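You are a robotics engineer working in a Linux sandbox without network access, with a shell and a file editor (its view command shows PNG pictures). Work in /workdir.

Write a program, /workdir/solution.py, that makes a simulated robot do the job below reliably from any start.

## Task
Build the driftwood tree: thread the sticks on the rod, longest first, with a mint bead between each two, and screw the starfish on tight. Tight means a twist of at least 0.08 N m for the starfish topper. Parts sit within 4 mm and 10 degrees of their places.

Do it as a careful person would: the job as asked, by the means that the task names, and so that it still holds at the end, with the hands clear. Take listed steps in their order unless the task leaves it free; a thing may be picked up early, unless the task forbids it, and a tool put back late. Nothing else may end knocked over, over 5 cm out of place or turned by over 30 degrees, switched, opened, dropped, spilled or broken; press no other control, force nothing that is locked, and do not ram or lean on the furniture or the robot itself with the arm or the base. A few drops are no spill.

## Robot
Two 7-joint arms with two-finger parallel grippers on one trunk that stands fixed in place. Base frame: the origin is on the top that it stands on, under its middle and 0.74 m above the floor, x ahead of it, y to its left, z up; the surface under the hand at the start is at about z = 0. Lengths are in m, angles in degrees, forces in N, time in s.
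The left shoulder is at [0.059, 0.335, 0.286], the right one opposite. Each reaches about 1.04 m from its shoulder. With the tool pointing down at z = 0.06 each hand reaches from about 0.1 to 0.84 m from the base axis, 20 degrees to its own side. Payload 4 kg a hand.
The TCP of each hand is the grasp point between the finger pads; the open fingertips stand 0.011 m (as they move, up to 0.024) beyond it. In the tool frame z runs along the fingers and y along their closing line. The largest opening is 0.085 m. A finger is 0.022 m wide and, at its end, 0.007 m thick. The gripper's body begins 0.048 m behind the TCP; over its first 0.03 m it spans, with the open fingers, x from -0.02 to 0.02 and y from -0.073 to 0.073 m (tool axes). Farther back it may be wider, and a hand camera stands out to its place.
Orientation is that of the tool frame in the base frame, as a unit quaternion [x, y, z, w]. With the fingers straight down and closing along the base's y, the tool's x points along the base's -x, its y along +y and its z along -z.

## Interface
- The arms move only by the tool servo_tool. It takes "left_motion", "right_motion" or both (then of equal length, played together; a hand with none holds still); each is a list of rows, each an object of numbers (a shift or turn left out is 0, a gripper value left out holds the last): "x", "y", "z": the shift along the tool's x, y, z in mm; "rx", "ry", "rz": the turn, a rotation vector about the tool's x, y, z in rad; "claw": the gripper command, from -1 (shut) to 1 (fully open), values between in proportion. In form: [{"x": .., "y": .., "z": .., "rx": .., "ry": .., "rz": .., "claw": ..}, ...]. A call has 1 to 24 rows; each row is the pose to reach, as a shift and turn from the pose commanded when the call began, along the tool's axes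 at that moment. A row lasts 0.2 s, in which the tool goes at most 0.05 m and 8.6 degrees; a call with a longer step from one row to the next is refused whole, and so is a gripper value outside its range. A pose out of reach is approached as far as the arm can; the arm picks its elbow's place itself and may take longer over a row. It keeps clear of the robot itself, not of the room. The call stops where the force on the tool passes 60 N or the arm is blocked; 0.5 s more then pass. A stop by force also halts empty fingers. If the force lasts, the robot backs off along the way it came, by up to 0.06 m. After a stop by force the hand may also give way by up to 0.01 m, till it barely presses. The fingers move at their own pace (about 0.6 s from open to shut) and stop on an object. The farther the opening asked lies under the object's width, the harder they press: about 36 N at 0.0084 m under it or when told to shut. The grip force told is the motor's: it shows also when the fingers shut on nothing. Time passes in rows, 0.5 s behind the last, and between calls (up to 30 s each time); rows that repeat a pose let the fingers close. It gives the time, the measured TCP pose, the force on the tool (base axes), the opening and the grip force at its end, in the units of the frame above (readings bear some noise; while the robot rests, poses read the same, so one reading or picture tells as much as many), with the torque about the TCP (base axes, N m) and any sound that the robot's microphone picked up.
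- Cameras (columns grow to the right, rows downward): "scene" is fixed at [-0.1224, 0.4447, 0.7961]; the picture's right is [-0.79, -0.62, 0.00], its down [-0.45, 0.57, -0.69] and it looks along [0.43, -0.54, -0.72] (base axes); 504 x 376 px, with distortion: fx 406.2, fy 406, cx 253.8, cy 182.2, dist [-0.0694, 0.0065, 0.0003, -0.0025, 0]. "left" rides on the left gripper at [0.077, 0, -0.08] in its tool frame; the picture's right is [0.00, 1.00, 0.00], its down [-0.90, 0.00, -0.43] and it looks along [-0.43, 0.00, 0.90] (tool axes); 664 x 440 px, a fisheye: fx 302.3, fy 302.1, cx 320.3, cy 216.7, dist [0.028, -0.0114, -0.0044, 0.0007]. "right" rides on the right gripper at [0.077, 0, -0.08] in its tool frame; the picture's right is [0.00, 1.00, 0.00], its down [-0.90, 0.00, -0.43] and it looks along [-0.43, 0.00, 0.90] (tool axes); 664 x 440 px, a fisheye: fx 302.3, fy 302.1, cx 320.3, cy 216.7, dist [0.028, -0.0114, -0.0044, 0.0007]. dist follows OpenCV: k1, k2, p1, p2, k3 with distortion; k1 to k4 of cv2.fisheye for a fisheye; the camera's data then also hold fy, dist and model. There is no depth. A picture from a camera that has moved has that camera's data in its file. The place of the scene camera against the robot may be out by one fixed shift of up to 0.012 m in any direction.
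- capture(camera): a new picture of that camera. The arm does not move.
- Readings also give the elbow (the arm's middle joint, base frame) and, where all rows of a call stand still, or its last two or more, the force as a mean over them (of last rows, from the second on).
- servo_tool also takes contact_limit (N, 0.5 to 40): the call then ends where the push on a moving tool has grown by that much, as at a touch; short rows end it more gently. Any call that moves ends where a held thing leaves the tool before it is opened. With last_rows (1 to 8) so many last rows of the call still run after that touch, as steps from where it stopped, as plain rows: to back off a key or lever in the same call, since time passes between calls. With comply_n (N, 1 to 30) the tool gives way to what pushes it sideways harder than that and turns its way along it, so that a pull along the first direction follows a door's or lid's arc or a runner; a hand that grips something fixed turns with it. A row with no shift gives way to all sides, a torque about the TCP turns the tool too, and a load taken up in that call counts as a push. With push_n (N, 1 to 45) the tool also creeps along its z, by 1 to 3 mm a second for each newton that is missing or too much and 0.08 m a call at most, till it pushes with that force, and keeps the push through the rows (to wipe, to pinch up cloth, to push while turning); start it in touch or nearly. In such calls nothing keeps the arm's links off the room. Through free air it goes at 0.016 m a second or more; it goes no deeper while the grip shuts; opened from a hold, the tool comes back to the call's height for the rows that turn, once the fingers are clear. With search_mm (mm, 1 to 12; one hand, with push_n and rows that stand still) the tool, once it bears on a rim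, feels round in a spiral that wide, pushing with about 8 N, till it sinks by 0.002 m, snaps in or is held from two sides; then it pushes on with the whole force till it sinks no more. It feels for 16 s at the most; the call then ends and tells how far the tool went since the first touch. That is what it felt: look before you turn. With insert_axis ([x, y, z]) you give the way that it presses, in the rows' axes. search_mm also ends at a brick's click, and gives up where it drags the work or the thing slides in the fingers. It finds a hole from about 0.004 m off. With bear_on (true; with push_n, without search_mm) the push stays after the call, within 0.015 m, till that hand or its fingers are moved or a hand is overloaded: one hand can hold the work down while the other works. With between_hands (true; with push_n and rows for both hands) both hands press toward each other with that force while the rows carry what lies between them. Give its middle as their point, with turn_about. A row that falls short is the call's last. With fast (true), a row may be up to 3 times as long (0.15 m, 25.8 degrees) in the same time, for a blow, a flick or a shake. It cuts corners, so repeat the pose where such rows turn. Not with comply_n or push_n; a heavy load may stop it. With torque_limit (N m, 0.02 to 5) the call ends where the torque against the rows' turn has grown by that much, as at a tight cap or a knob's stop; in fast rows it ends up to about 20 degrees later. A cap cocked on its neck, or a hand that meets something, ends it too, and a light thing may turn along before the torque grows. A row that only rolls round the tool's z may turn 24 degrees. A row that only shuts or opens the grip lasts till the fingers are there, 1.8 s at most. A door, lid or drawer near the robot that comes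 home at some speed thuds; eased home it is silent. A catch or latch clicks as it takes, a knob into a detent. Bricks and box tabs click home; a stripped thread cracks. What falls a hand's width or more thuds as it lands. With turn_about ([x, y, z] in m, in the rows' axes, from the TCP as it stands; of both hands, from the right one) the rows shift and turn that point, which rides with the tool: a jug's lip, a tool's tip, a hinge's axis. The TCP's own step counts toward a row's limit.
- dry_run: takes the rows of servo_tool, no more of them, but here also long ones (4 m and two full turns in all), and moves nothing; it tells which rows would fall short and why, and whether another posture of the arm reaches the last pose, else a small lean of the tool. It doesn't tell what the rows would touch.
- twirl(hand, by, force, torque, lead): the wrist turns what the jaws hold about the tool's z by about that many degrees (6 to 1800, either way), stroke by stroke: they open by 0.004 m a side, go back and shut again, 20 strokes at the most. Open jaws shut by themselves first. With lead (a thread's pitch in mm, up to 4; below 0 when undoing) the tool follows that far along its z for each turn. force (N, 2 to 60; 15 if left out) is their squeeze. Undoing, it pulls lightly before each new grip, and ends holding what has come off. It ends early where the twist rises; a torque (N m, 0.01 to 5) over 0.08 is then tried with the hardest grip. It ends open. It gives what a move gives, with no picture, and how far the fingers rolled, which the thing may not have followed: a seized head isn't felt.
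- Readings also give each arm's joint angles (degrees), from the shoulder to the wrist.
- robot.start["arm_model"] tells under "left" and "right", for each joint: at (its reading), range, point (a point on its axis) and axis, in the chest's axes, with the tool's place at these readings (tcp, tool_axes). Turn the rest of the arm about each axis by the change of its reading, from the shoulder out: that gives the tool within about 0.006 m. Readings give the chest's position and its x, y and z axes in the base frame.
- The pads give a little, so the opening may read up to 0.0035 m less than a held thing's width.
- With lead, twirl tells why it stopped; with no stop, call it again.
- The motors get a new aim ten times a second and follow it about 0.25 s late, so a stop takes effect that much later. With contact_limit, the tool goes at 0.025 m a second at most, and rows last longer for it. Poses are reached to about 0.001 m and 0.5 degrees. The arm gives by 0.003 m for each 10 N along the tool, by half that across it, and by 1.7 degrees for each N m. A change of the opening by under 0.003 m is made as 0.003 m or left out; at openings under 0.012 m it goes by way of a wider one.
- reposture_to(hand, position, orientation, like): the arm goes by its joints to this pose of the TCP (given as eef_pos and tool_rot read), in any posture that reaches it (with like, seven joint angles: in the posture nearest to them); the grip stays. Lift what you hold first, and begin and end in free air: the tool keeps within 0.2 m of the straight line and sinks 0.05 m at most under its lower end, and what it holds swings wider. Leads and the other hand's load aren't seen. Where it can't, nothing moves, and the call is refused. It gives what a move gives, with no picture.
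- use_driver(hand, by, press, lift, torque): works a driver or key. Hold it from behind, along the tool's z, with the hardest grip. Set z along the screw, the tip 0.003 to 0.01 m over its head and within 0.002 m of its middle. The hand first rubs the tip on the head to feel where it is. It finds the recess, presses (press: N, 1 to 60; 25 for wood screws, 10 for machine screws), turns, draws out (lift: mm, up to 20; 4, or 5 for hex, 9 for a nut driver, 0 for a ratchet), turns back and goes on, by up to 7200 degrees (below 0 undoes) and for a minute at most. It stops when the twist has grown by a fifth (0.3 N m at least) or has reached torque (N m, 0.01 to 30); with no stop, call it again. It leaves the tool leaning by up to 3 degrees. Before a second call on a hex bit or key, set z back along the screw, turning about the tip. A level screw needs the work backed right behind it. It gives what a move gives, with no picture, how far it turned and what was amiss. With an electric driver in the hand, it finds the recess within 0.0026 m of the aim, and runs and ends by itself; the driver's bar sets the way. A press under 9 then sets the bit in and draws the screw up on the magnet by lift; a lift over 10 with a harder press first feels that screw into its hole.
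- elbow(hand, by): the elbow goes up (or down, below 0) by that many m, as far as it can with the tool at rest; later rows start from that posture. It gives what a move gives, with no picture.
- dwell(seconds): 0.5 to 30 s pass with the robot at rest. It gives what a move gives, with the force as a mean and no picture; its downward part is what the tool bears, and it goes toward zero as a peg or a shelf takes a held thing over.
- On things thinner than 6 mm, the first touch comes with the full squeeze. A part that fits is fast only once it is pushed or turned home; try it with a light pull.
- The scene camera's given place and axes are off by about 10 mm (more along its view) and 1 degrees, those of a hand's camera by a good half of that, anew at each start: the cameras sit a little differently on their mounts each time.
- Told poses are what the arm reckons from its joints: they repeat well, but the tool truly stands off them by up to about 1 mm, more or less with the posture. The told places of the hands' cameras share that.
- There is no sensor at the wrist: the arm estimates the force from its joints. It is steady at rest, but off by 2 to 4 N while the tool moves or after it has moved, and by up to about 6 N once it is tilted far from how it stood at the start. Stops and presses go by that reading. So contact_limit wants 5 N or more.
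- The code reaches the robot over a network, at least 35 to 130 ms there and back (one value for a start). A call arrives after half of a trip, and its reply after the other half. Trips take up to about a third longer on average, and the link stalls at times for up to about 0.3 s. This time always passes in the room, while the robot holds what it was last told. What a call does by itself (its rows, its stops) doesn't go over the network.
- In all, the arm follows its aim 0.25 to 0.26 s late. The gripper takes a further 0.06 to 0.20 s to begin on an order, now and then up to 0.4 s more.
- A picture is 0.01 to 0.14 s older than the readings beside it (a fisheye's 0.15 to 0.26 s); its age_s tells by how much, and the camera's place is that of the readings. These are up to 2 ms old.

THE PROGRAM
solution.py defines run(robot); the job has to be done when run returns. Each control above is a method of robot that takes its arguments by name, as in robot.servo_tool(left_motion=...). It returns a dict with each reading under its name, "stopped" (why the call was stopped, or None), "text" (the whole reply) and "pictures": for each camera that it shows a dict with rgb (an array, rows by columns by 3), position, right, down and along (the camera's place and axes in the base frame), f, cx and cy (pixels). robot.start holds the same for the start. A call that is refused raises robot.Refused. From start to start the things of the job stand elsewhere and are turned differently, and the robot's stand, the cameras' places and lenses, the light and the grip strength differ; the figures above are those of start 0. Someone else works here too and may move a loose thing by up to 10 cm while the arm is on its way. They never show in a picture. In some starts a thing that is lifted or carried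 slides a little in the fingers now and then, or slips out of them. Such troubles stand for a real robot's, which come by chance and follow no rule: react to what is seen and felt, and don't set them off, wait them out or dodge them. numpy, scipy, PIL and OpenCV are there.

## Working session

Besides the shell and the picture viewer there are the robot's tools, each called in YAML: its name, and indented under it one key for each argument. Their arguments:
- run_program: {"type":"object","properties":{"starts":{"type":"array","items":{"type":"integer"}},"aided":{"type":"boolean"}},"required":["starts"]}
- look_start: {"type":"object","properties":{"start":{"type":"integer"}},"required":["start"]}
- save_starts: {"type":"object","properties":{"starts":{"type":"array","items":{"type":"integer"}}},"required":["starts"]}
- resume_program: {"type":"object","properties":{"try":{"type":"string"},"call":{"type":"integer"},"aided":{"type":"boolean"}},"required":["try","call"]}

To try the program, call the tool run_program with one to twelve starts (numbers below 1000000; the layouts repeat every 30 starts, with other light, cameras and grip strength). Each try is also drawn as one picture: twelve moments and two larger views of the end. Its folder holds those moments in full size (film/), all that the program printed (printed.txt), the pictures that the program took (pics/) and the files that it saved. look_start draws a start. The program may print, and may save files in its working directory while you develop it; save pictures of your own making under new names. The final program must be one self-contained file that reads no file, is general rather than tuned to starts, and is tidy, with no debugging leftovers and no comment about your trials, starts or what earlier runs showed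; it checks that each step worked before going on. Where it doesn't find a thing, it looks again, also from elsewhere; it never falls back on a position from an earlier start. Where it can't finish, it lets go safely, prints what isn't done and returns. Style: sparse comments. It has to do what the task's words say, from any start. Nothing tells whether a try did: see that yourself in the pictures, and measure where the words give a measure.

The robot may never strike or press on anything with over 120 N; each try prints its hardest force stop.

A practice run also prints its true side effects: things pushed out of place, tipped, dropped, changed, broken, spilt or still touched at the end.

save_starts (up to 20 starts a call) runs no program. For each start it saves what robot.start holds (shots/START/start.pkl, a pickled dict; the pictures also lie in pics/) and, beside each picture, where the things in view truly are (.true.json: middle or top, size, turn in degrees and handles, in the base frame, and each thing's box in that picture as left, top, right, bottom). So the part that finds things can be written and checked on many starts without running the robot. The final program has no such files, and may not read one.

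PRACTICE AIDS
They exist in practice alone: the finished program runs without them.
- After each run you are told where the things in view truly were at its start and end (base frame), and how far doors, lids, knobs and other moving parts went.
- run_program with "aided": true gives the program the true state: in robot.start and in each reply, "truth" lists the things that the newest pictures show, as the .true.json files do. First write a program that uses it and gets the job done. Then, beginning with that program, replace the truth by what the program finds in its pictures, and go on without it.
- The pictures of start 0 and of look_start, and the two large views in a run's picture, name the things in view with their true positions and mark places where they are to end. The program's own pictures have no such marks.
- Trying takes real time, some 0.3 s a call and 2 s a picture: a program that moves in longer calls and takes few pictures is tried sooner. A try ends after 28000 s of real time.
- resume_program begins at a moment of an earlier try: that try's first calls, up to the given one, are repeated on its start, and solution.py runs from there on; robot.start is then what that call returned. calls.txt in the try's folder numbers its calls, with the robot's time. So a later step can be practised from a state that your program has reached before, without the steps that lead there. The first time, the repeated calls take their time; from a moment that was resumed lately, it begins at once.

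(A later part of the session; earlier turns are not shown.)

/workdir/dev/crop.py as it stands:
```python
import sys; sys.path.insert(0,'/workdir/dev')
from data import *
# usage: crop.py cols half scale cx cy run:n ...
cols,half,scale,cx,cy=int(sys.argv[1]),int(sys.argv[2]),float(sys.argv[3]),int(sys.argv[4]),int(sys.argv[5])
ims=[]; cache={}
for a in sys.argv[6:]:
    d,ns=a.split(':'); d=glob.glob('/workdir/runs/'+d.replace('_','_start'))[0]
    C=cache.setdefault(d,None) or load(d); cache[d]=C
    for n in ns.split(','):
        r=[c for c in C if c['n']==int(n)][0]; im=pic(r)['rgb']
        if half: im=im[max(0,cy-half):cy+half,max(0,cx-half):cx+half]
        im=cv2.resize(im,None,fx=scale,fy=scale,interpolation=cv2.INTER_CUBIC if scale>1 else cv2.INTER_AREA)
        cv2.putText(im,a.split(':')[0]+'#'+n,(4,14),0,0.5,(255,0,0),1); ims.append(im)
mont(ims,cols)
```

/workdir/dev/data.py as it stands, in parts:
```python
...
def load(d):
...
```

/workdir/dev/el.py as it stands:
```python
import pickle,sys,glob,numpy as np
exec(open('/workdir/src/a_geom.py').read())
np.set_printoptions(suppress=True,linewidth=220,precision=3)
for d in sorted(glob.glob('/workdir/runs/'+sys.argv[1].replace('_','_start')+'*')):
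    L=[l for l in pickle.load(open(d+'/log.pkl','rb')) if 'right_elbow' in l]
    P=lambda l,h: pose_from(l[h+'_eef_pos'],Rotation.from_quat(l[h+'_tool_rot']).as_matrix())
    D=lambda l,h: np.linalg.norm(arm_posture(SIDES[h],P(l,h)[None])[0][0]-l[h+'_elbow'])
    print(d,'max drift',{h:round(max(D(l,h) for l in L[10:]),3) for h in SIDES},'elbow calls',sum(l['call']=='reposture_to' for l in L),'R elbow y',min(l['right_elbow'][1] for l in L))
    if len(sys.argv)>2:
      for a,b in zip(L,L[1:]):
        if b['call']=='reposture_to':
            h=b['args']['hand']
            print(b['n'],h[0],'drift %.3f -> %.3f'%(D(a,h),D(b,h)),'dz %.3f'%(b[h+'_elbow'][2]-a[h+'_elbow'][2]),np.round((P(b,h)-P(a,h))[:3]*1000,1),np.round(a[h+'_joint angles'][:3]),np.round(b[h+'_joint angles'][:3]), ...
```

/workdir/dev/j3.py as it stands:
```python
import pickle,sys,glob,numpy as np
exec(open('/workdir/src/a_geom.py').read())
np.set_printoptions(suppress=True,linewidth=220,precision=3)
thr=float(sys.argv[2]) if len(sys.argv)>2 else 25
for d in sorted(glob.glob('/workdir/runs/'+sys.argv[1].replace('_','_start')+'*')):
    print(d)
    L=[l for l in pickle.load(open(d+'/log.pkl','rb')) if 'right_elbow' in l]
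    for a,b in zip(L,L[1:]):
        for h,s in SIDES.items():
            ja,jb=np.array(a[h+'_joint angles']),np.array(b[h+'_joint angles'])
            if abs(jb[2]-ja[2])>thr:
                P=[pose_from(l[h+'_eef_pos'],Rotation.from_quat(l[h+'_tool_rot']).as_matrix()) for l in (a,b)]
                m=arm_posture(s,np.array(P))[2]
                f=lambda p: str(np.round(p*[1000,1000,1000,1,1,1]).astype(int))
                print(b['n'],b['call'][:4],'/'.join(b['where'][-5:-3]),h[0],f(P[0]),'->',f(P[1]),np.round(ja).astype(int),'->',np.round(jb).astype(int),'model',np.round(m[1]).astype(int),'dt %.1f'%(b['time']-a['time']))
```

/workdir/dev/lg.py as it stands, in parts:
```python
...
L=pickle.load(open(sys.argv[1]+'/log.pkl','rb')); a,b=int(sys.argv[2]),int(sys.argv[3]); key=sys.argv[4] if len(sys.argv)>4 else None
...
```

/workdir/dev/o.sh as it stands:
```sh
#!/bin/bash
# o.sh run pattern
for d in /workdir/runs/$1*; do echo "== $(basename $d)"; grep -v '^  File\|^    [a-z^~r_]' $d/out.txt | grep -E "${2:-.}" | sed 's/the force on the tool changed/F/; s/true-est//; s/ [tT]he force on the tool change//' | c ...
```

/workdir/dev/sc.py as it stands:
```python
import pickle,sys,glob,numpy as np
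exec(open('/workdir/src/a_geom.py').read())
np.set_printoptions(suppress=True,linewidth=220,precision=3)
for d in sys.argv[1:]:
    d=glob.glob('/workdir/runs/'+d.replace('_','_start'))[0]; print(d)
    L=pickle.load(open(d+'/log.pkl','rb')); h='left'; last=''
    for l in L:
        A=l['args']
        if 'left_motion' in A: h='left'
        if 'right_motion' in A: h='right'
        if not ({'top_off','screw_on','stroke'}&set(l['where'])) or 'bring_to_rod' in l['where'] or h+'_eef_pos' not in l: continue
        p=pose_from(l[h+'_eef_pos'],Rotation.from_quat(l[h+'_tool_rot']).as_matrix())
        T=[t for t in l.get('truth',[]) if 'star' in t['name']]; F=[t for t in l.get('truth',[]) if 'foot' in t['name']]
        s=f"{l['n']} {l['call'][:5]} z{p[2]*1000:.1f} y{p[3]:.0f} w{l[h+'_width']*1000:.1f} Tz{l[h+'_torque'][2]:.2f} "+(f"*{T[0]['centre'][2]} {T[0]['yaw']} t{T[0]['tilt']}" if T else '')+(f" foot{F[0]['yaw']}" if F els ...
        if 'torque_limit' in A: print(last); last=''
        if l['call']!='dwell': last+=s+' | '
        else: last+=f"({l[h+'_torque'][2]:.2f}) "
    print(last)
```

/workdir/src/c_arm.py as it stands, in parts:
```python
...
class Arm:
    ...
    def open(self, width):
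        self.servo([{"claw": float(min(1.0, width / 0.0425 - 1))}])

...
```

run_program:
  starts: [88,90,91,93,94,96,97,98]
  aided: true

```text
start 88: the program ran to its end; ended at 935 s after 467 calls; force stops 0; side effects: none; picture: runs/025_start88/film.png
truly, at the start (base frame, m): driftwood stick middle [0.243, 0.245, 0.019], turned -88.0 degrees; mint barrel bead middle [0.326, -0.137, 0.02], turned 75.0 degrees; driftwood stick middle [0.187, -0.185, 0.019], turned -92.0 degrees; mint barrel bead middle [0.308, -0.21, 0.02], turned -90.0 degrees; driftwood stick middle [0.359, 0.235, 0.019], turned -93.0 degrees; mint barrel bead middle [0.308, -0.265, 0.02], turned -90.0 degrees; driftwood stick middle [0.183, 0.23, 0.019], turned -87.0 degrees; mint barrel bead middle [0.363, -0.18, 0.02], turned -90.0 degrees; driftwood stick middle [0.248, -0.205, 0.019], turned -86.0 degrees; mint barrel bead middle [0.363, -0.24, 0.02], turned -90.0 degrees; driftwood stick middle [0.301, 0.18, 0.019], turned -93.0 degrees; starfish topper middle [0.283, -0.08, 0.044], turned 176.0 degrees; driftwood tree leaflet middle [0.518, 0.003, 0.133], turned -88.0 degrees; slate tree foot middle [0.268, 0.03, 0.115], turned -90.0 degrees; driftwood project board middle [0.268, 0.03, 0.011], turned -90.0 degrees
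truly, at the end (base frame, m): driftwood stick middle [0.268, 0.03, 0.059], turned -83.0 degrees; mint barrel bead middle [0.268, 0.03, 0.189], turned 69.0 degrees; driftwood stick middle [0.267, 0.031, 0.087], turned -115.0 degrees; mint barrel bead middle [0.267, 0.03, 0.102], turned -93.0 degrees; driftwood stick middle [0.267, 0.03, 0.116], turned 109.0 degrees; mint barrel bead middle [0.268, 0.031, 0.16], turned -94.0 degrees; driftwood stick middle [0.268, 0.03, 0.145], turned -102.0 degrees; driftwood stick middle [0.268, 0.03, 0.174], turned -63.0 degrees; driftwood stick middle [0.268, 0.03, 0.203], turned -97.0 degrees; starfish topper middle [0.268, 0.03, 0.242], turned 13.0 degrees
  #460 tight 2071.8850789463886 1.2598488882707386
The tree is built and the starfish is tight.

start 90: the program ran to its end; ended at 807 s after 368 calls; force stops 0; side effects: none; picture: runs/025_start90/film.png
truly, at the start (base frame, m): driftwood stick middle [0.243, 0.195, 0.019], turned -88.0 degrees; mint barrel bead middle [0.308, -0.205, 0.02], turned -90.0 degrees; driftwood stick middle [0.187, -0.235, 0.019], turned -92.0 degrees; mint barrel bead middle [0.291, -0.244, 0.02], turned 6.0 degrees; driftwood stick middle [0.359, 0.185, 0.019], turned -93.0 degrees; mint barrel bead middle [0.308, -0.315, 0.02], turned -90.0 degrees; driftwood stick middle [0.183, 0.18, 0.019], turned -87.0 degrees; mint barrel bead middle [0.363, -0.23, 0.02], turned -90.0 degrees; driftwood stick middle [0.248, -0.255, 0.019], turned -86.0 degrees; mint barrel bead middle [0.36, -0.273, 0.02], turned 84.0 degrees; driftwood stick middle [0.301, 0.13, 0.019], turned -93.0 degrees; starfish topper middle [0.297, -0.158, 0.044], turned -36.0 degrees; driftwood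 tree leaflet middle [0.514, -0.07, 0.133], turned -91.0 degrees; slate tree foot middle [0.268, -0.02, 0.115], turned -90.0 degrees; driftwood project board middle [0.268, -0.02, 0.011], turned -90.0 degrees
truly, at the end (base frame, m): driftwood stick middle [0.269, -0.021, 0.059], turned -84.0 degrees; mint barrel bead middle [0.269, -0.021, 0.189], turned -77.0 degrees; driftwood stick middle [0.268, -0.019, 0.087], turned -115.0 degrees; mint barrel bead middle [0.269, -0.021, 0.16], turned -38.0 degrees; driftwood stick middle [0.267, -0.021, 0.116], turned 110.0 degrees; mint barrel bead middle [0.269, -0.02, 0.073], turned -96.0 degrees; driftwood stick middle [0.269, -0.02, 0.145], turned -101.0 degrees; mint barrel bead middle [0.268, -0.021, 0.102], turned -60.0 degrees; driftwood stick middle [0.268, -0.021, 0.174], turned -64.0 degrees; mint barrel bead middle [0.268, -0.021, 0.131], turned 82.0 degrees; driftwood stick middle [0.269, -0.021, 0.203], turned -98.0 degrees; starfish topper middle [0.268, -0.02, 0.242], turned 17.0 degrees
  #361 tight 2068.8681805103747 1.6037921657718641
The tree is built and the starfish is tight.

start 91: the program ran to its end; ended at 815 s after 394 calls; force stops 0; side effects: none; picture: runs/025_start91/film.png
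truly, at the start (base frame, m): driftwood stick middle [0.243, 0.245, 0.019], turned -88.0 degrees; mint barrel bead middle [0.308, -0.155, 0.02], turned -90.0 degrees; driftwood stick middle [0.187, -0.185, 0.019], turned -92.0 degrees; mint barrel bead middle [0.308, -0.21, 0.02], turned -90.0 degrees; driftwood stick middle [0.359, 0.235, 0.019], turned -93.0 degrees; mint barrel bead middle [0.308, -0.265, 0.02], turned -90.0 degrees; driftwood stick middle [0.183, 0.23, 0.019], turned -87.0 degrees; mint barrel bead middle [0.376, -0.167, 0.02], turned -179.0 degrees; driftwood stick middle [0.248, -0.205, 0.019], turned -86.0 degrees; mint barrel bead middle [0.363, -0.24, 0.02], turned -90.0 degrees; driftwood stick middle [0.301, 0.18, 0.019], turned -93.0 degrees; starfish topper middle [0.382, 0.032, 0.044], turned -72.0 degrees; driftwood tree leaflet middle [0.536, 0.041, 0.133], turned -90.0 degrees; slate tree foot middle [0.268, 0.03, 0.115], turned -90.0 degrees; driftwood project board middle [0.268, 0.03, 0.011], turned -90.0 degrees
truly, at the end (base frame, m): driftwood stick middle [0.268, 0.031, 0.059], turned -83.0 degrees; mint barrel bead middle [0.268, 0.031, 0.073], turned -95.0 degrees; driftwood stick middle [0.266, 0.031, 0.087], turned -115.0 degrees; mint barrel bead middle [0.268, 0.031, 0.131], turned -94.0 degrees; driftwood stick middle [0.267, 0.031, 0.116], turned 110.0 degrees; driftwood stick middle [0.268, 0.031, 0.145], turned -101.0 degrees; mint barrel bead middle [0.267, 0.03, 0.102], turned 179.0 degrees; driftwood stick middle [0.268, 0.031, 0.174], turned -64.0 degrees; mint barrel bead middle [0.268, 0.031, 0.16], turned -89.0 degrees; driftwood stick middle [0.268, 0.031, 0.203], turned -97.0 degrees; starfish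 topper middle [0.268, 0.031, 0.242], turned 29.0 degrees
  #386 tight 2056.279243463404 2.1882741353349786
The tree is built and the starfish is tight.

start 93: the program ran to its end; ended at 772 s after 364 calls; force stops 0; side effects: none; picture: runs/025_start93/film.png
truly, at the start (base frame, m): driftwood stick middle [0.293, 0.195, 0.019], turned -88.0 degrees; mint barrel bead middle [0.358, -0.205, 0.02], turned -90.0 degrees; driftwood stick middle [0.237, -0.235, 0.019], turned -92.0 degrees; mint barrel bead middle [0.358, -0.26, 0.02], turned -90.0 degrees; driftwood stick middle [0.409, 0.185, 0.019], turned -93.0 degrees; mint barrel bead middle [0.371, -0.332, 0.02], turned 2.0 degrees; driftwood stick middle [0.233, 0.18, 0.019], turned -87.0 degrees; mint barrel bead middle [0.413, -0.23, 0.02], turned -90.0 degrees; driftwood stick middle [0.298, -0.255, 0.019], turned -86.0 degrees; mint barrel bead middle [0.401, -0.289, 0.02], turned -169.0 degrees; driftwood stick middle [0.351, 0.13, 0.019], turned -93.0 degrees; starfish topper middle [0.43, -0.117, 0.044], turned 176.0 degrees; driftwood tree leaflet middle [0.574, -0.038, 0.133], turned -90.0 degrees; slate tree foot middle [0.318, -0.02, 0.115], turned -90.0 degrees; driftwood project board middle [0.318, -0.02, 0.011], turned -90.0 degrees
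truly, at the end (base frame, m): driftwood stick middle [0.319, -0.02, 0.059], turned -84.0 degrees; driftwood stick middle [0.318, -0.019, 0.087], turned -115.0 degrees; driftwood stick middle [0.319, -0.019, 0.116], turned -71.0 degrees; driftwood stick middle [0.318, -0.02, 0.145], turned -100.0 degrees; driftwood stick middle [0.319, -0.02, 0.174], turned -64.0 degrees; driftwood stick middle [0.319, -0.02, 0.203], turned -97.0 degrees; starfish topper middle [0.319, -0.02, 0.242], turned 27.0 degrees
  #358 tight 2057.2867570927024 1.961946202377959
The tree is built and the starfish is tight.

start 94: the program ran to its end; ended at 787 s after 366 calls; force stops 0; side effects: none; picture: runs/025_start94/film.png
truly, at the start (base frame, m): driftwood stick middle [0.243, 0.245, 0.019], turned -88.0 degrees; mint barrel bead middle [0.308, -0.155, 0.02], turned -90.0 degrees; driftwood stick middle [0.187, -0.185, 0.019], turned -92.0 degrees; mint barrel bead middle [0.312, -0.22, 0.02], turned -146.0 degrees; driftwood stick middle [0.359, 0.235, 0.019], turned -93.0 degrees; mint barrel bead middle [0.308, -0.265, 0.02], turned -90.0 degrees; driftwood stick middle [0.183, 0.23, 0.019], turned -87.0 degrees; mint barrel bead middle [0.379, -0.186, 0.02], turned -177.0 degrees; driftwood stick middle [0.248, -0.205, 0.019], turned -86.0 degrees; mint barrel bead middle [0.363, -0.24, 0.02], turned -90.0 degrees; driftwood stick middle [0.301, 0.18, 0.019], turned -93.0 degrees; starfish topper middle [0.381, -0.11, 0.044], turned 15.0 degrees; driftwood tree leaflet middle [0.532, 0.046, 0.133], turned -90.0 degrees; slate tree foot middle [0.268, 0.03, 0.115], turned -90.0 degrees; driftwood project board middle [0.268, 0.03, 0.011],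 turned -90.0 degrees
truly, at the end (base frame, m): driftwood stick middle [0.269, 0.03, 0.059], turned -83.0 degrees; driftwood stick middle [0.268, 0.031, 0.087], turned -115.0 degrees; mint barrel bead middle [0.268, 0.03, 0.189], turned -148.0 degrees; driftwood stick middle [0.267, 0.03, 0.116], turned 110.0 degrees; driftwood stick middle [0.269, 0.03, 0.145], turned -101.0 degrees; driftwood stick middle [0.269, 0.029, 0.174], turned -63.0 degrees; driftwood stick middle [0.269, 0.03, 0.203], turned -97.0 degrees; starfish topper middle [0.269, 0.03, 0.242], turned -163.0 degrees
  #359 tight 2068.1972482285537 1.3746209535785
The tree is built and the starfish is tight.

start 96: the program ran to its end; ended at 1029 s after 528 calls; force stops 0; side effects: none; picture: runs/025_start96/film.png
truly, at the start (base frame, m): driftwood stick middle [0.243, 0.245, 0.019], turned -88.0 degrees; mint barrel bead middle [0.308, -0.155, 0.02], turned -90.0 degrees; driftwood stick middle [0.187, -0.185, 0.019], turned -92.0 degrees; mint barrel bead middle [0.308, -0.21, 0.02], turned -90.0 degrees; driftwood stick middle [0.359, 0.235, 0.019], turned -93.0 degrees; mint barrel bead middle [0.308, -0.265, 0.02], turned -90.0 degrees; driftwood stick middle [0.183, 0.23, 0.019], turned -87.0 degrees; mint barrel bead middle [0.363, -0.18, 0.02], turned -90.0 degrees; driftwood stick middle [0.248, -0.205, 0.019], turned -86.0 degrees; mint barrel bead middle [0.365, -0.231, 0.02], turned 77.0 degrees; driftwood stick middle [0.301, 0.18, 0.019], turned -93.0 degrees; starfish topper middle [0.365, 0.029, 0.044], turned 173.0 degrees; driftwood tree leaflet middle [0.523, 0.046, 0.133], turned -88.0 degrees; slate tree foot middle [0.268, 0.03,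 0.115], turned -90.0 degrees; driftwood project board middle [0.268, 0.03, 0.011], turned -90.0 degrees
truly, at the end (base frame, m): driftwood stick middle [0.267, 0.03, 0.059], turned -83.0 degrees; driftwood stick middle [0.267, 0.03, 0.087], turned -115.0 degrees; driftwood stick middle [0.267, 0.03, 0.116], turned 109.0 degrees; mint barrel bead middle [0.267, 0.03, 0.189], turned -91.0 degrees; driftwood stick middle [0.268, 0.03, 0.145], turned -101.0 degrees; mint barrel bead middle [0.268, 0.03, 0.16], turned -75.0 degrees; driftwood stick middle [0.268, 0.03, 0.174], turned -63.0 degrees; driftwood stick middle [0.268, 0.029, 0.203], turned -97.0 degrees; starfish topper middle [0.268, 0.03, 0.242], turned 27.0 degrees
  #521 tight 2050.799595018245 8.558858668528103
The tree is built and the starfish is tight.

start 97: the program ran to its end; ended at 825 s after 406 calls; force stops 0; side effects: none; picture: runs/025_start97/film.png
truly, at the start (base frame, m): driftwood stick middle [0.243, 0.245, 0.019], turned -88.0 degrees; mint barrel bead middle [0.308, -0.155, 0.02], turned -90.0 degrees; driftwood stick middle [0.187, -0.185, 0.019], turned -92.0 degrees; mint barrel bead middle [0.308, -0.21, 0.02], turned -90.0 degrees; driftwood stick middle [0.367, 0.213, 0.019], turned -75.0 degrees; mint barrel bead middle [0.308, -0.265, 0.02], turned -90.0 degrees; driftwood stick middle [0.183, 0.23, 0.019], turned -87.0 degrees; mint barrel bead middle [0.363, -0.18, 0.02], turned -90.0 degrees; driftwood stick middle [0.256, -0.191, 0.019], turned 79.0 degrees; mint barrel bead middle [0.363, -0.24, 0.02], turned -90.0 degrees; driftwood stick middle [0.301, 0.18, 0.019], turned -93.0 degrees; starfish topper middle [0.36, -0.089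, 0.044], turned -36.0 degrees; driftwood tree leaflet middle [0.526, 0.044, 0.133], turned -87.0 degrees; slate tree foot middle [0.268, 0.03, 0.115], turned -90.0 degrees; driftwood project board middle [0.268, 0.03, 0.011], turned -90.0 degrees
truly, at the end (base frame, m): driftwood stick middle [0.268, 0.029, 0.059], turned -82.0 degrees; driftwood stick middle [0.268, 0.029, 0.087], turned 65.0 degrees; driftwood stick middle [0.268, 0.03, 0.116], turned -71.0 degrees; driftwood stick middle [0.268, 0.03, 0.145], turned -102.0 degrees; driftwood stick middle [0.268, 0.03, 0.174], turned 117.0 degrees; driftwood stick middle [0.268, 0.03, 0.203], turned -96.0 degrees; starfish topper middle [0.268, 0.03, 0.242], turned -163.0 degrees
  #399 tight 2069.1568636073116 1.7186156095398815
The tree is built and the starfish is tight.

start 98: the program ran to its end; ended at 799 s after 378 calls; force stops 0; side effects: none; picture: runs/025_start98/film.png
truly, at the start (base frame, m): driftwood stick middle [0.293, 0.245, 0.019], turned -88.0 degrees; mint barrel bead middle [0.358, -0.155, 0.02], turned -90.0 degrees; driftwood stick middle [0.237, -0.185, 0.019], turned -92.0 degrees; mint barrel bead middle [0.358, -0.21, 0.02], turned -90.0 degrees; driftwood stick middle [0.426, 0.206, 0.019], turned -95.0 degrees; mint barrel bead middle [0.358, -0.265, 0.02], turned -90.0 degrees; driftwood stick middle [0.233, 0.23, 0.019], turned -87.0 degrees; mint barrel bead middle [0.413, -0.163, 0.02], turned 127.0 degrees; driftwood stick middle [0.298, -0.205, 0.019], turned -86.0 degrees; mint barrel bead middle [0.432, -0.257, 0.02], turned 10.0 degrees; driftwood stick middle [0.351, 0.18, 0.019], turned -93.0 degrees; starfish topper middle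 [0.434, 0.091, 0.044], turned 33.0 degrees; driftwood tree leaflet middle [0.576, 0.047, 0.133], turned -90.0 degrees; slate tree foot middle [0.318, 0.03, 0.115], turned -90.0 degrees; driftwood project board middle [0.318, 0.03, 0.011], turned -90.0 degrees
truly, at the end (base frame, m): driftwood stick middle [0.319, 0.031, 0.059], turned -83.0 degrees; mint barrel bead middle [0.319, 0.03, 0.102], turned -89.0 degrees; driftwood stick middle [0.317, 0.031, 0.087], turned -115.0 degrees; mint barrel bead middle [0.318, 0.031, 0.131], turned -89.0 degrees; driftwood stick middle [0.317, 0.03, 0.116], turned 110.0 degrees; mint barrel bead middle [0.318, 0.03, 0.16], turned -90.0 degrees; driftwood stick middle [0.319, 0.031, 0.145], turned -101.0 degrees; driftwood stick middle [0.318, 0.03, 0.174], turned -64.0 degrees; mint barrel bead middle [0.318, 0.031, 0.189], turned 15.0 degrees; driftwood stick middle [0.318, 0.031, 0.203], turned -97.0 degrees; starfish topper middle [0.318, 0.031, 0.242], turned 39.0 degrees
  #373 tight 2040.847403132302 8.004828486206577
The tree is built and the starfish is tight.
```

```bash
cd /workdir; dev/o.sh 025 'TROUBLE|DROP|RESCUE|inspected|fit (bead|stick)|heard|search|rim|tight [0-9]' 150; python3 dev/el.py 025 | cut -c14-200; python3 dev/sc.py 025_96 025_98 025_93 | grep -B1 STOP | cut -c1-250
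```

```text
== 025_start88
  #44 RESCUE starfish 0.054 right [175.  -0.   0.] 0.016 roll 0
  #137 TROUBLE the fingers missed the bead
  #183 search [  0.6  -0.  -84. ] [-0.7 -1.   5.6]
  #205 search [ -2.2   1.4 -71.3] [ 1.   0.3 -0.7]
  #347 search [  0.7   0.7 -50.7] [1.1 1.  4.4]
  #389 search [  1.4   1.  -21.7] [-0.9  0.3  1.6]
  #412 rim 0.2 sunk 3.1 
  #460 tight 2071.8850789463886 1.2598488882707386
== 025_start90
  #124 search [  1.    2.1 -79.3] [0.9 2.7 0.4]
  #152 search [  0.3  -0.6 -10.6] [1.7 0.6 2.5]
  #154 search [  1.6   0.7 -86.4] [1.4 0.4 0.2]
  #178 search [  0.4   0.1 -14.2] [-0.7  0.3  0.5]
  #181 search [  0.9   1.1 -87.6] [ 0.9  1.  -0.4]
  #282 search [  2.9  -0.2 -21. ] [-0.4  3.3 -1.6]
  #311 rim 0.1 sunk 3.0 
  #361 tight 2068.8681805103747 1.6037921657718641
== 025_start91
  #113 search [  1.1  -0.1 -78.4] [-4.2  0.5 -0.7]
  #140 search [ -0.5   1.  -86.2] [-0.5 -0.6  1.2]
  #169 search [ -0.8   0.6 -10.8] [ 0.9 -1.  -1.9]
  #171 search [ -0.7   0.7 -83.5] [ 0.6 -3.6 -2.1]
  #268 search [  1.    1.  -50.6] [ 0.1  0.2 -1.5]
  #310 search [ -0.9   0.3 -21.5] [-0.2 -0.7  3.5]
  #336 rim 0.7 sunk 2.9 
  #386 tight 2056.279243463404 2.1882741353349786
== 025_start93
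  #66 search [  0.2   0.3 -84.1] [ 1.8  0.8 -0.7]
  #105 search [ -2.    0.5 -12.6] [-0.7  0.3  1.6]
  #107 search [ -2.9   0.2 -85.8] [-0.5 -0.6 -1. ]
  #127 search [ -0.   -0.  -78.9] [ 1.1  0.5 -0.9]
  #154 search [ -1.1  -0.4 -88.9] [-0.8 -1.7  3. ]
  #200 search [ -1.5  -0.9 -80. ] [-2.9 -1.6  8.3]
  #220 search [  0.3   1.4 -67.2] [1.4 1.6 1.1]
  #241 search [  0.1  -1.3 -50.9] [ 0.3 -1.7  0.6]
  #312 rim -0.1 sunk 3.2 
  #358 tight 2057.2867570927024 1.961946202377959
== 025_start94
  #103 search [ -1.5  -1.1 -79.7] [-0.2 -2.2  2.1]
  #151 search [  2.6  -1.1 -10.9] [0.3 0.5 0.7]
  #153 search [  2.4   0.5 -80.8] [-0.7  0.3 -0.2]
  #223 search [ -1.8   0.4 -66.4] [ 0.6 -1.8  1.7]
  #291 search [ -1.2   0.1 -21.4] [-1.4 -1.6  1.1]
  #313 rim 0.0 sunk 2.8 
  #359 tight 2068.1972482285537 1.3746209535785
== 025_start96
  #61 inspected:  [ 0.  -0.1  0. ] yaw 0 tilt 0
  #77 search [  0.2  -0.5 -81.4] [-3.4 -1.8 -1.2]
  #97 TROUBLE the fingers missed the bead
  #157 TROUBLE the stick slipped out of the fingers
  #201 search [ -0.2   0.2 -88.2] [ 1.2 -2.7  2. ]
  #221 search [ -0.2  -0.2 -83.5] [-1.2 -0.4  1.5]
  #248 search [ -0.5  -0.1 -10.6] [-1.2 -2.1 -0.1]
  #250 search [ -0.9  -0.6 -80.6] [-0.9 -0.4 -0.2]
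  #412 rim -0.3 sunk 0.0 
  #413 search [ 3.  -0.3 -2.8] [ 1.4  2.  -2.4]
  #417 search [ 1.5  0.2 -2.6] [-1.1 -4.5  3.3]
  #421 TROUBLE the starfish did not go onto the rod
  #475 rim 0.3 sunk 3.1 
  #521 tight 2050.799595018245 8.558858668528103
== 025_start97
  #59 search [  0.8  -1.5 -79. ] [ 0.5 -2.5  2.6]
   #100 heard: thud
  #100 TROUBLE the stick slipped out of the fingers
  #147 search [ -1.1   1.2 -74.9] [2.1 1.3 0.4]
  #174 search [ -0.1   0.5 -84.7] [ 1.  -1.9  0.9]
  #220 search [ -0.4  -0.3 -90.6] [-0.5  0.5  0.2]
  #353 rim 0.2 sunk 3.1 
  #399 tight 2069.1568636073116 1.7186156095398815
== 025_start98
  #57 search [  0.2   0.1 -86.5] [-1.3  1.1  1.2]
  #139 search [ -0.5   0.2 -87.9] [-0.9 -0.8 -0.6]
  #166 search [ -1.7   1.1 -88.5] [-2.4  2.8  1.8]
  #278 search [ -1.    0.2 -37.7] [ 0.7 -0.4  1. ]
  #302 search [ -0.8  -0.9 -22.3] [3.4 2.8 6.7]
  #327 rim 0.2 sunk 2.8 
  #373 tight 2040.847403132302 8.004828486206577
/025_start88 max drift {'left': np.float64(0.076), 'right': np.float64(0.089)} elbow calls 38 R elbow y -0.397
/025_start90 max drift {'left': np.float64(0.062), 'right': np.float64(0.08)} elbow calls 24 R elbow y -0.5121
/025_start91 max drift {'left': np.float64(0.071), 'right': np.float64(0.063)} elbow calls 23 R elbow y -0.4141
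/025_start93 max drift {'left': np.float64(0.026), 'right': np.float64(0.067)} elbow calls 16 R elbow y -0.4951
/025_start94 max drift {'left': np.float64(0.049), 'right': np.float64(0.077)} elbow calls 19 R elbow y -0.4029
/025_start96 max drift {'left': np.float64(0.071), 'right': np.float64(0.074)} elbow calls 39 R elbow y -0.3909
/025_start97 max drift {'left': np.float64(0.044), 'right': np.float64(0.069)} elbow calls 26 R elbow y -0.4122
/025_start98 max drift {'left': np.float64(0.233), 'right': np.float64(0.053)} elbow calls 20 R elbow y -0.374
/workdir/runs/025_start96
405 servo z272.7 y-90 w16.1 Tz0.07 *0.271 -89.0 t0 foot-90.0 | 406 servo z261.5 y-90 w16.1 Tz0.11 *0.259 -90.0 t0 foot-90.0 | 409 servo z261.4 y-90 w16.1 Tz0.12 *0.259 -89.0 t1 foot-90.0 | 410 servo z261.8 y-90 w16.1 Tz0.13 *0.26 -89.0 t1 foot-90.0 |
--
516 servo z244.4 y135 w16.1 Tz0.10 *0.242 136.0 t0 foot-90.0 | 517 servo z244.3 y135 w80.0 Tz0.10 *0.242 136.0 t0 foot-90.0 | 518 servo z244.3 y-45 w80.0 Tz0.09 *0.242 136.0 t0 foot-90.0 | 519 servo z244.1 y-45 w16.1 Tz0.09 *0.242 136.0 t0 foot-90.0 
520 servo z243.8 y-160 w15.6 Tz-0.07 *0.242 35.0 t0 foot-90.0 STOP | 
521 servo z243.7 y-169 w16.1 Tz0.11 *0.242 27.0 t0 foot-90.0 STOP | 522 servo z243.6 y-169 w80.4 Tz0.14 *0.242 27.0 t0 foot-90.0 | 523 servo z314.1 y-169 w80.4 Tz0.01 *0.242 27.0 t0 foot-90.0 | 
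--
368 servo z244.8 y30 w16.1 Tz-0.27 *0.242 -146.0 t0 foot-90.0 | 369 servo z244.7 y30 w80.0 Tz-0.14 *0.242 -147.0 t0 foot-90.0 | 370 servo z244.5 y-150 w80.0 Tz-0.13 *0.242 -147.0 t0 foot-90.0 | 371 servo z244.7 y-150 w16.1 Tz-0.11 *0.242 -147.0 t0 fo
372 servo z244.3 y30 w16.1 Tz-0.10 *0.242 47.0 t0 foot-90.0 STOP | 
373 servo z244.2 y22 w16.1 Tz-0.05 *0.242 39.0 t0 foot-90.0 STOP | 374 servo z244.2 y23 w80.0 Tz-0.10 *0.242 39.0 t0 foot-90.0 | 375 servo z314.3 y23 w80.0 Tz-0.19 *0.242 39.0 t0 foot-90.0 | 
--
353 servo z243.4 y135 w16.0 Tz0.00 *0.242 134.0 t0 foot-90.0 | 354 servo z243.6 y135 w80.8 Tz-0.01 *0.242 133.0 t0 foot-90.0 | 355 servo z244.1 y-45 w80.8 Tz-0.11 *0.242 133.0 t0 foot-90.0 | 356 servo z243.9 y-45 w16.0 Tz-0.14 *0.242 133.0 t0 foot-90
357 servo z243.5 y-167 w15.7 Tz-0.40 *0.242 28.0 t0 foot-90.0 STOP | 
358 servo z243.5 y-169 w16.0 Tz-0.13 *0.242 27.0 t0 foot-90.0 STOP | 359 servo z243.5 y-169 w80.0 Tz-0.07 *0.242 27.0 t0 foot-90.0 | 360 servo z314.3 y-169 w80.0 Tz-0.07 *0.242 27.0 t0 foot-90.0 | 
```

```bash
cd /workdir && python3 - <<'E'
import pickle,glob,numpy as np
for d in sorted(glob.glob('runs/0*')):
    try: L=pickle.load(open(d+'/log.pkl','rb'))
    except: continue
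    S=[(i,l) for i,l in enumerate(L) if 'torque_limit' in l['args']]
    if not S: continue
    out=[]
    for i,l in S[-4:]:
        h='left' if 'left_motion' in l['args'] else 'right'
        T=[t for t in l.get('truth',[]) if 'star' in t['name']]
        if T and T[0]['centre'][2]<0.2425 and T[0]['yaw']%180<100: out.append('%s lim%.2f yaw%d Tz%.2f%s%s'%(h[0],l['args']['torque_limit'],T[0]['yaw']%180,l[h+'_torque'][2],'*' if l['stopped'] else '',' dw%.2f'%L[i+1][h+'_torque'][2] if L[i+1]['call']=='dwell' else ''))
    if out: print(d[5:],' | '.join(out))
E
python3 dev/j3.py 025_98 30 | cut -c1-250; python3 dev/lg.py runs/025_start96 403 421 star | cut -c1-200
```

```text
/workdir/runs/025_start98
4 repo run/get_bearings l [330 220 360  90 -25   0] -> [330 221 360  90 -25   0] [-78 -10 -61 105 -32  88 111] -> [ -7  -5  -2 107 -25  81 100] model [ -4  -5   0 107 -25  81  99] dt 4.1
98 serv pick/travel l [ 238 -176  185  -91   36    0] -> [ 238 -175  109  -91   36    0] [ 60  23  -1 116 -63  19 -93] -> [ 28  43 -47 119 -67 -12 -77] model [  61   33    0  120 -106   18  -48] dt 1.9
330 serv top_off/tighten l [319  32 250  30   0   0] -> [ 318   31  249 -150    0    0] [ 31  17 -23  99   7  65  94] -> [ 56  15   9 100  -2  65 -76] model [ 49  15   0 100   0  65 -79] dt 5.4
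332 serv top_off/tighten l [ 318   31  249 -150    0    0] -> [317  30 249  30   0   0] [ 56  15   9 100  -2  65 -76] -> [ 32  17 -23  99   7  65  94] model [ 49  15   0 100   0  65 101] dt 5.5
336 serv top_off/tighten l [ 318   30  249 -150    0    0] -> [318  30 249  30   0   0] [ 54  15   7 100  -2  65 -77] -> [ 30  17 -24  99   8  66  94] model [ 49  15   0 100   0  65 101] dt 5.4
338 serv top_off/tighten l [319  32 248  30   0   0] -> [ 318   31  248 -150    0    0] [ 30  17 -24  99   8  66  93] -> [ 55  15   8 100  -2  65 -76] model [ 49  15   0 100   0  65 -79] dt 5.4
340 serv top_off/tighten l [ 318   31  248 -150    0    0] -> [318  30 248  30   0   0] [ 55  15   8 100  -2  65 -76] -> [ 31  17 -24  99   7  65  94] model [ 49  16   0 100   0  65 101] dt 5.3
342 serv top_off/tighten l [318  31 248  30   0   0] -> [ 319   30  248 -150    0    0] [ 31  17 -24  99   7  65  94] -> [ 56  15   9 100  -2  64 -77] model [ 49  15   0 100   0  64 -79] dt 5.4
344 serv top_off/tighten l [ 318   31  248 -150    0    0] -> [318  30 248  30   0   0] [ 56  15   9 100  -2  64 -76] -> [ 31  17 -23 100   7  65  94] model [ 49  15   0 100   0  65 101] dt 5.4
346 serv top_off/tighten l [318  30 248  30   0   0] -> [ 318   31  248 -150    0    0] [ 31  17 -23 100   7  65  94] -> [ 56  15   9 100  -2  65 -76] model [ 49  15   0 100   0  65 -79] dt 5.5
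348 serv top_off/tighten l [ 318   31  248 -150    0    0] -> [317  30 247  30   0   0] [ 56  15   9 100  -2  65 -76] -> [ 32  17 -22 100   7  65  94] model [ 49  15   0 100   0  64 101] dt 5.3
352 serv top_off/tighten l [ 319   31  247 -150    0    0] -> [317  30 246  30   0   0] [ 55  15   7 100  -2  65 -76] -> [ 30  17 -24 100   8  65  93] model [ 49  15   0 100   0  64 101] dt 5.8
354 serv top_off/tighten l [317  30 246  30   0   0] -> [ 318   31  247 -150    0    0] [ 30  17 -24 100   8  65  93] -> [ 55  15   8 100  -2  65 -77] model [ 49  15   0 100   0  65 -79] dt 5.4
356 serv top_off/tighten l [ 319   31  247 -150    0    0] -> [317  30 246  30   0   0] [ 55  15   8 100  -2  65 -77] -> [ 30  17 -24  99   8  65  93] model [ 49  15   0 100   0  65 101] dt 5.4
358 serv top_off/tighten l [318  31 246  30   0   0] -> [ 318   30  246 -150    0    0] [ 31  17 -24  99   8  65  93] -> [ 55  15   8 100  -2  64 -76] model [ 49  15   0 100   0  64 -79] dt 5.4
360 serv top_off/tighten l [ 318   31  246 -150    0    0] -> [318  30 246  30   0   0] [ 55  15   8 100  -2  64 -76] -> [ 31  17 -24  99   8  65  93] model [ 49  16   0 100   0  65 101] dt 5.4
362 serv top_off/tighten l [319  30 246  30   0   0] -> [ 318   31  245 -150    0    0] [ 31  18 -24  99   8  65  93] -> [ 56  15   8 101  -2  64 -76] model [ 49  15   0 101   0  64 -79] dt 5.3
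364 serv top_off/tighten l [ 318   31  245 -150    0    1] -> [318  31 245  30   0   0] [ 56  15   8 101  -2  64 -76] -> [ 31  17 -23 100   7  65  94] model [ 49  15   0 100   0  64 102] dt 5.4
366 serv top_off/tighten l [319  31 245  30   0   0] -> [ 318   30  245 -150    0    0] [ 31  17 -23 100   7  64  94] -> [ 57  15  10 101  -3  64 -76] model [ 49  15   0 100   0  64 -79] dt 5.3
368 serv top_off/tighten l [ 318   30  245 -150    0    0] -> [318  31 245  30   0   0] [ 57  15  10 101  -3  64 -76] -> [ 32  17 -22 100   7  64  94] model [ 49  15   0 101   0  64 101] dt 5.4
403 servo bring_to_rod/travel/follow r t732.4 n6 [298.6  30.1 301.6] [-121    0    0] w16.1 F[-0.3, -1.3, 0.6]  T[0.3, 0.032, 0.3] -120.0 1
404 servo bring_to_rod/travel/follow r t734.6 n8 [268.1  29.5 272.5] [-90   0   0] w16.1 F[-0.7, -1.2, -0.5]  T[0.268, 0.032, 0.27] -89.0 0
405 servo touch/line/follow r t735.3 n1 [268.   29.5 272.7] [-90   0   0] w16.1 F[-0.9, -1.2, -0.7]  T[0.268, 0.032, 0.271] -89.0 0
406 servo touch/line/follow r t736.9 n5 [273.2  29.5 261.5] [-90   0   0] w16.1 F[-2.0, -0.6, 1.3]  T[0.273, 0.032, 0.259] -90.0 0
407 servo <genexpr>/line/follow r t740.2 n14 [273.1  29.7 252.2] [-90   0   0] w16.1 F[-0.8, -2.4, 4.2]  T[0.273, 0.032, 0.25] -89.0 0
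408 servo <genexpr>/line/follow r t741.3 n13 [273.1  29.5 252.2] [-90   0   0] w16.1 F[-1.0, -1.2, 2.9] stopped in row 3 (right hand): the force on the tool changed by as much as was asked; the   T[0.
409 servo touch/line/follow r t742.1 n1 [273.2  29.1 261.4] [-90   0   0] w16.1 F[-0.7, -0.8, 0.4]  T[0.273, 0.032, 0.259] -89.0 1
410 servo touch/line/follow r t743.0 n2 [267.3  29.9 261.8] [-90   0   0] w16.1 F[-2.0, -2.5, 1.0]  T[0.267, 0.033, 0.26] -89.0 1
411 servo <genexpr>/line/follow r t746.4 n14 [267.4  30.  252.2] [-90   0   0] w16.1 F[0.6, -1.2, 2.2]  T[0.267, 0.032, 0.25] -89.0 0
412 servo <genexpr>/line/follow r t747.6 n13 [267.5  29.9 252.2] [-90   0   0] w16.1 F[0.7, -0.3, 0.0] stopped in row 3 (right hand): the force on the tool changed by as much as was asked; the   T[0.2
413 servo top_off/seat_starfish/feel_for_hole r t757.0 n3 [267.4  26.6 249.4] [-90  -1   0] w16.1 F[1.4, 2.0, -2.4] stopped in row 3 (right hand): it sank and bears again, or is held from two sides; t
414 servo touch/line/follow r t757.8 n1 [267.   26.4 251.8] [-90  -1   1] w16.1 F[2.0, -0.2, 2.6]  T[0.267, 0.029, 0.25] -89.0 0
415 servo touch/line/follow r t758.5 n1 [266.3  26.  252.3] [-90   0   0] w16.1 F[0.5, -0.9, 1.5]  T[0.266, 0.029, 0.25] -89.0 0
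416 servo <genexpr>/line/follow r t760.0 n19 [266.3  25.9 252.3] [-90   0   0] w16.1 F[0.2, -1.0, 1.7] stopped in row 4 (right hand): the force on the tool changed by as much as was asked; the   T[0.2
417 servo top_off/seat_starfish/feel_for_hole r t768.4 n3 [267.9  28.1 249.6] [-90   0   0] w16.1 F[-1.1, -4.5, 3.3] stopped in row 3 (right hand): it sank and bears again, or is held from two sides; 
418 servo touch/line/follow r t769.1 n1 [267.9  28.1 250.2] [-90   0   0] w16.1 F[-0.1, -4.8, 0.7]  T[0.268, 0.031, 0.248] -89.0 1
419 servo touch/line/follow r t769.9 n1 [268.3  30.1 253.1] [-90   0   0] w16.1 F[-0.7, -1.1, -0.7]  T[0.268, 0.033, 0.251] -89.0 1
420 servo <genexpr>/line/follow r t771.7 n20 [268.5  29.8 252.3] [-90   0   0] w16.1 F[-0.4, -1.7, 1.4] stopped in row 6 (right hand): the force on the tool changed by as much as was asked; the   T[0.
421 servo top_off/line/follow r t773.0 n3 [267.7  29.6 322.4] [-90   0   0] w16.1 F[0.1, -1.4, -0.3]  T[0.268, 0.032, 0.321] -89.0 1Traceback (most recent call last):
  File "<stdin>", line 5, in <module>
KeyError: 'args'
```

```bash
cd /workdir && cat > dev/tq.py <<'E'
import pickle,glob,sys,numpy as np
for d in sorted(glob.glob('/workdir/runs/'+sys.argv[1]+'*')):
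    try: L=pickle.load(open(d+'/log.pkl','rb'))
    except: continue
    S=[(i,l) for i,l in enumerate(L) if 'torque_limit' in l.get('args',{})]
    if not S: continue
    out=[]
    for i,l in S[-4:]:
        h='left' if 'left_motion' in l['args'] else 'right'
        T=[t for t in l.get('truth',[]) if 'star' in t['name']]
        if T and T[0]['centre'][2]<0.2425 and (T[0]['yaw']+30)%180<130: out.append('%s lim%.2f yaw%d Tz%.2f%s%s'%(h[0],l['args']['torque_limit'],(T[0]['yaw']+30)%180-30,l[h+'_torque'][2],'*' if l['stopped'] else '',' dw%.2f'%L[i+1][h+'_torque'][2] if L[i+1]['call']=='dwell' else ''))
    if out: print(d[14:],' | '.join(out))
E
python3 dev/tq.py 0
```

```text
019_start61 l lim0.45 yaw33 Tz-0.15 dw-0.15 | l lim0.45 yaw46 Tz0.23 dw0.12
019_start63 r lim0.45 yaw24 Tz-0.11* dw0.02
019_start78 r lim0.45 yaw13 Tz-0.20* dw-0.08
021_start62 r lim0.45 yaw26 Tz-0.22* | r lim0.45 yaw25 Tz-0.10*
021_start65 r lim0.45 yaw32 Tz-0.04* | r lim0.45 yaw20 Tz0.07*
021_start78 r lim0.45 yaw23 Tz-0.24* | r lim0.45 yaw23 Tz-0.13*
021_start80 l lim0.45 yaw29 Tz0.19 | l lim0.45 yaw43 Tz0.06 | l lim0.45 yaw30 Tz-0.25* | l lim0.45 yaw28 Tz-0.21*
022_start73 l lim0.45 yaw31 Tz-0.13 | l lim0.45 yaw44 Tz-0.10 | l lim0.45 yaw18 Tz-0.36* | l lim0.45 yaw17 Tz-0.21*
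022_start82 r lim0.45 yaw29 Tz-0.43* | r lim0.45 yaw27 Tz-0.22*
022_start87 r lim0.45 yaw33 Tz-0.14* | r lim0.45 yaw27 Tz-0.01*
025_start88 r lim0.45 yaw13 Tz-0.16* | r lim0.45 yaw13 Tz-0.12*
025_start90 l lim0.45 yaw28 Tz0.02 | l lim0.45 yaw44 Tz0.28 | l lim0.45 yaw18 Tz-0.23* | l lim0.45 yaw17 Tz-0.11*
025_start91 l lim0.45 yaw28 Tz0.06 | l lim0.45 yaw44 Tz0.19 | l lim0.45 yaw30 Tz-0.26* | l lim0.45 yaw29 Tz-0.06*
025_start93 r lim0.45 yaw28 Tz-0.40* | r lim0.45 yaw27 Tz-0.13*
025_start94 r lim0.45 yaw17 Tz-0.36* | r lim0.45 yaw16 Tz-0.31*
025_start96 r lim0.45 yaw35 Tz-0.07* | r lim0.45 yaw27 Tz0.11*
025_start97 r lim0.45 yaw17 Tz-0.23* | r lim0.45 yaw17 Tz0.06*
025_start98 l lim0.45 yaw34 Tz-0.27 | l lim0.45 yaw47 Tz-0.10* | l lim0.45 yaw39 Tz-0.05*
```

```bash
cd /workdir && python3 dev/lg.py runs/025_start88 129 137 x | cut -c1-160; python3 dev/lg.py runs/025_start96 89 97 x | cut -c1-160;  python3 dev/crop.py 4 130 1 320 220 025_88:130,134 025_96:90,94
```

```text
129 servo pick/travel/follow r t233.0 n10 [ 328.2 -144.9  108.5] [105  36   0] w36.4 F[-0.9, -0.8, 4.2] 
130 captu bring_to_rod/pick/find_again
131 servo <genexpr>/line/follow r t236.1 n7 [ 328.1 -144.6   59.2] [105  36   0] w36.4 F[-1.9, 0.1, 4.4] 
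132 servo <genexpr>/line/follow r t237.4 n4 [ 328.4 -144.2   44.3] [105  36   0] w36.4 F[-0.8, 0.0, 4.6] 
133 servo <genexpr>/line/follow r t238.8 n4 [ 328.2 -144.3   38.5] [105  36   0] w36.4 F[-0.5, -0.6, 5.1] 
134 captu add_layer/bring_to_rod/pick
135 servo bring_to_rod/pick/shut r t240.8 n2 [ 328.  -144.5   38.5] [105  36   0] w0.0 F[0.3, -0.3, 5.0] 
136 servo bring_to_rod/pick/open r t241.9 n1 [ 328.1 -144.5   38.4] [105  36   0] w36.0 F[0.4, -0.2, 5.0] 
137 servo pick/line/follow r t243.5 n5 [ 327.4 -144.8  109.5] [105  36   0] w36.0 F[-0.2, 0.6, 2.6] 
89 servo pick/travel/follow r t162.0 n11 [ 364.6 -187.5  109.6] [105  36   0] w36.4 F[-1.8, -2.2, 3.3] 
90 captu bring_to_rod/pick/find_again
91 servo <genexpr>/line/follow r t165.1 n7 [ 364.8 -187.4   58.4] [105  36   0] w36.4 F[-1.7, 0.1, 2.9] 
92 servo <genexpr>/line/follow r t166.5 n4 [ 365.2 -189.4   43.8] [105  36   0] w36.4 F[-0.6, -1.0, 1.8] 
93 servo <genexpr>/line/follow r t167.8 n4 [ 364.8 -188.7   39.1] [105  36   0] w36.4 F[-1.9, -0.9, 1.3] 
94 captu add_layer/bring_to_rod/pick
95 servo bring_to_rod/pick/shut r t169.9 n2 [ 364.9 -188.6   39.4] [105  36   0] w0.0 F[-1.6, -0.6, 1.2] 
96 servo bring_to_rod/pick/open r t171.0 n1 [ 364.9 -188.6   39.3] [105  36   0] w36.0 F[-2.0, -0.6, 1.4] 
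97 servo pick/line/follow r t172.6 n5 [ 365.3 -187.8  109.5] [105  36   0] w36.0 F[-2.1, 0.9, 1.6] 
```

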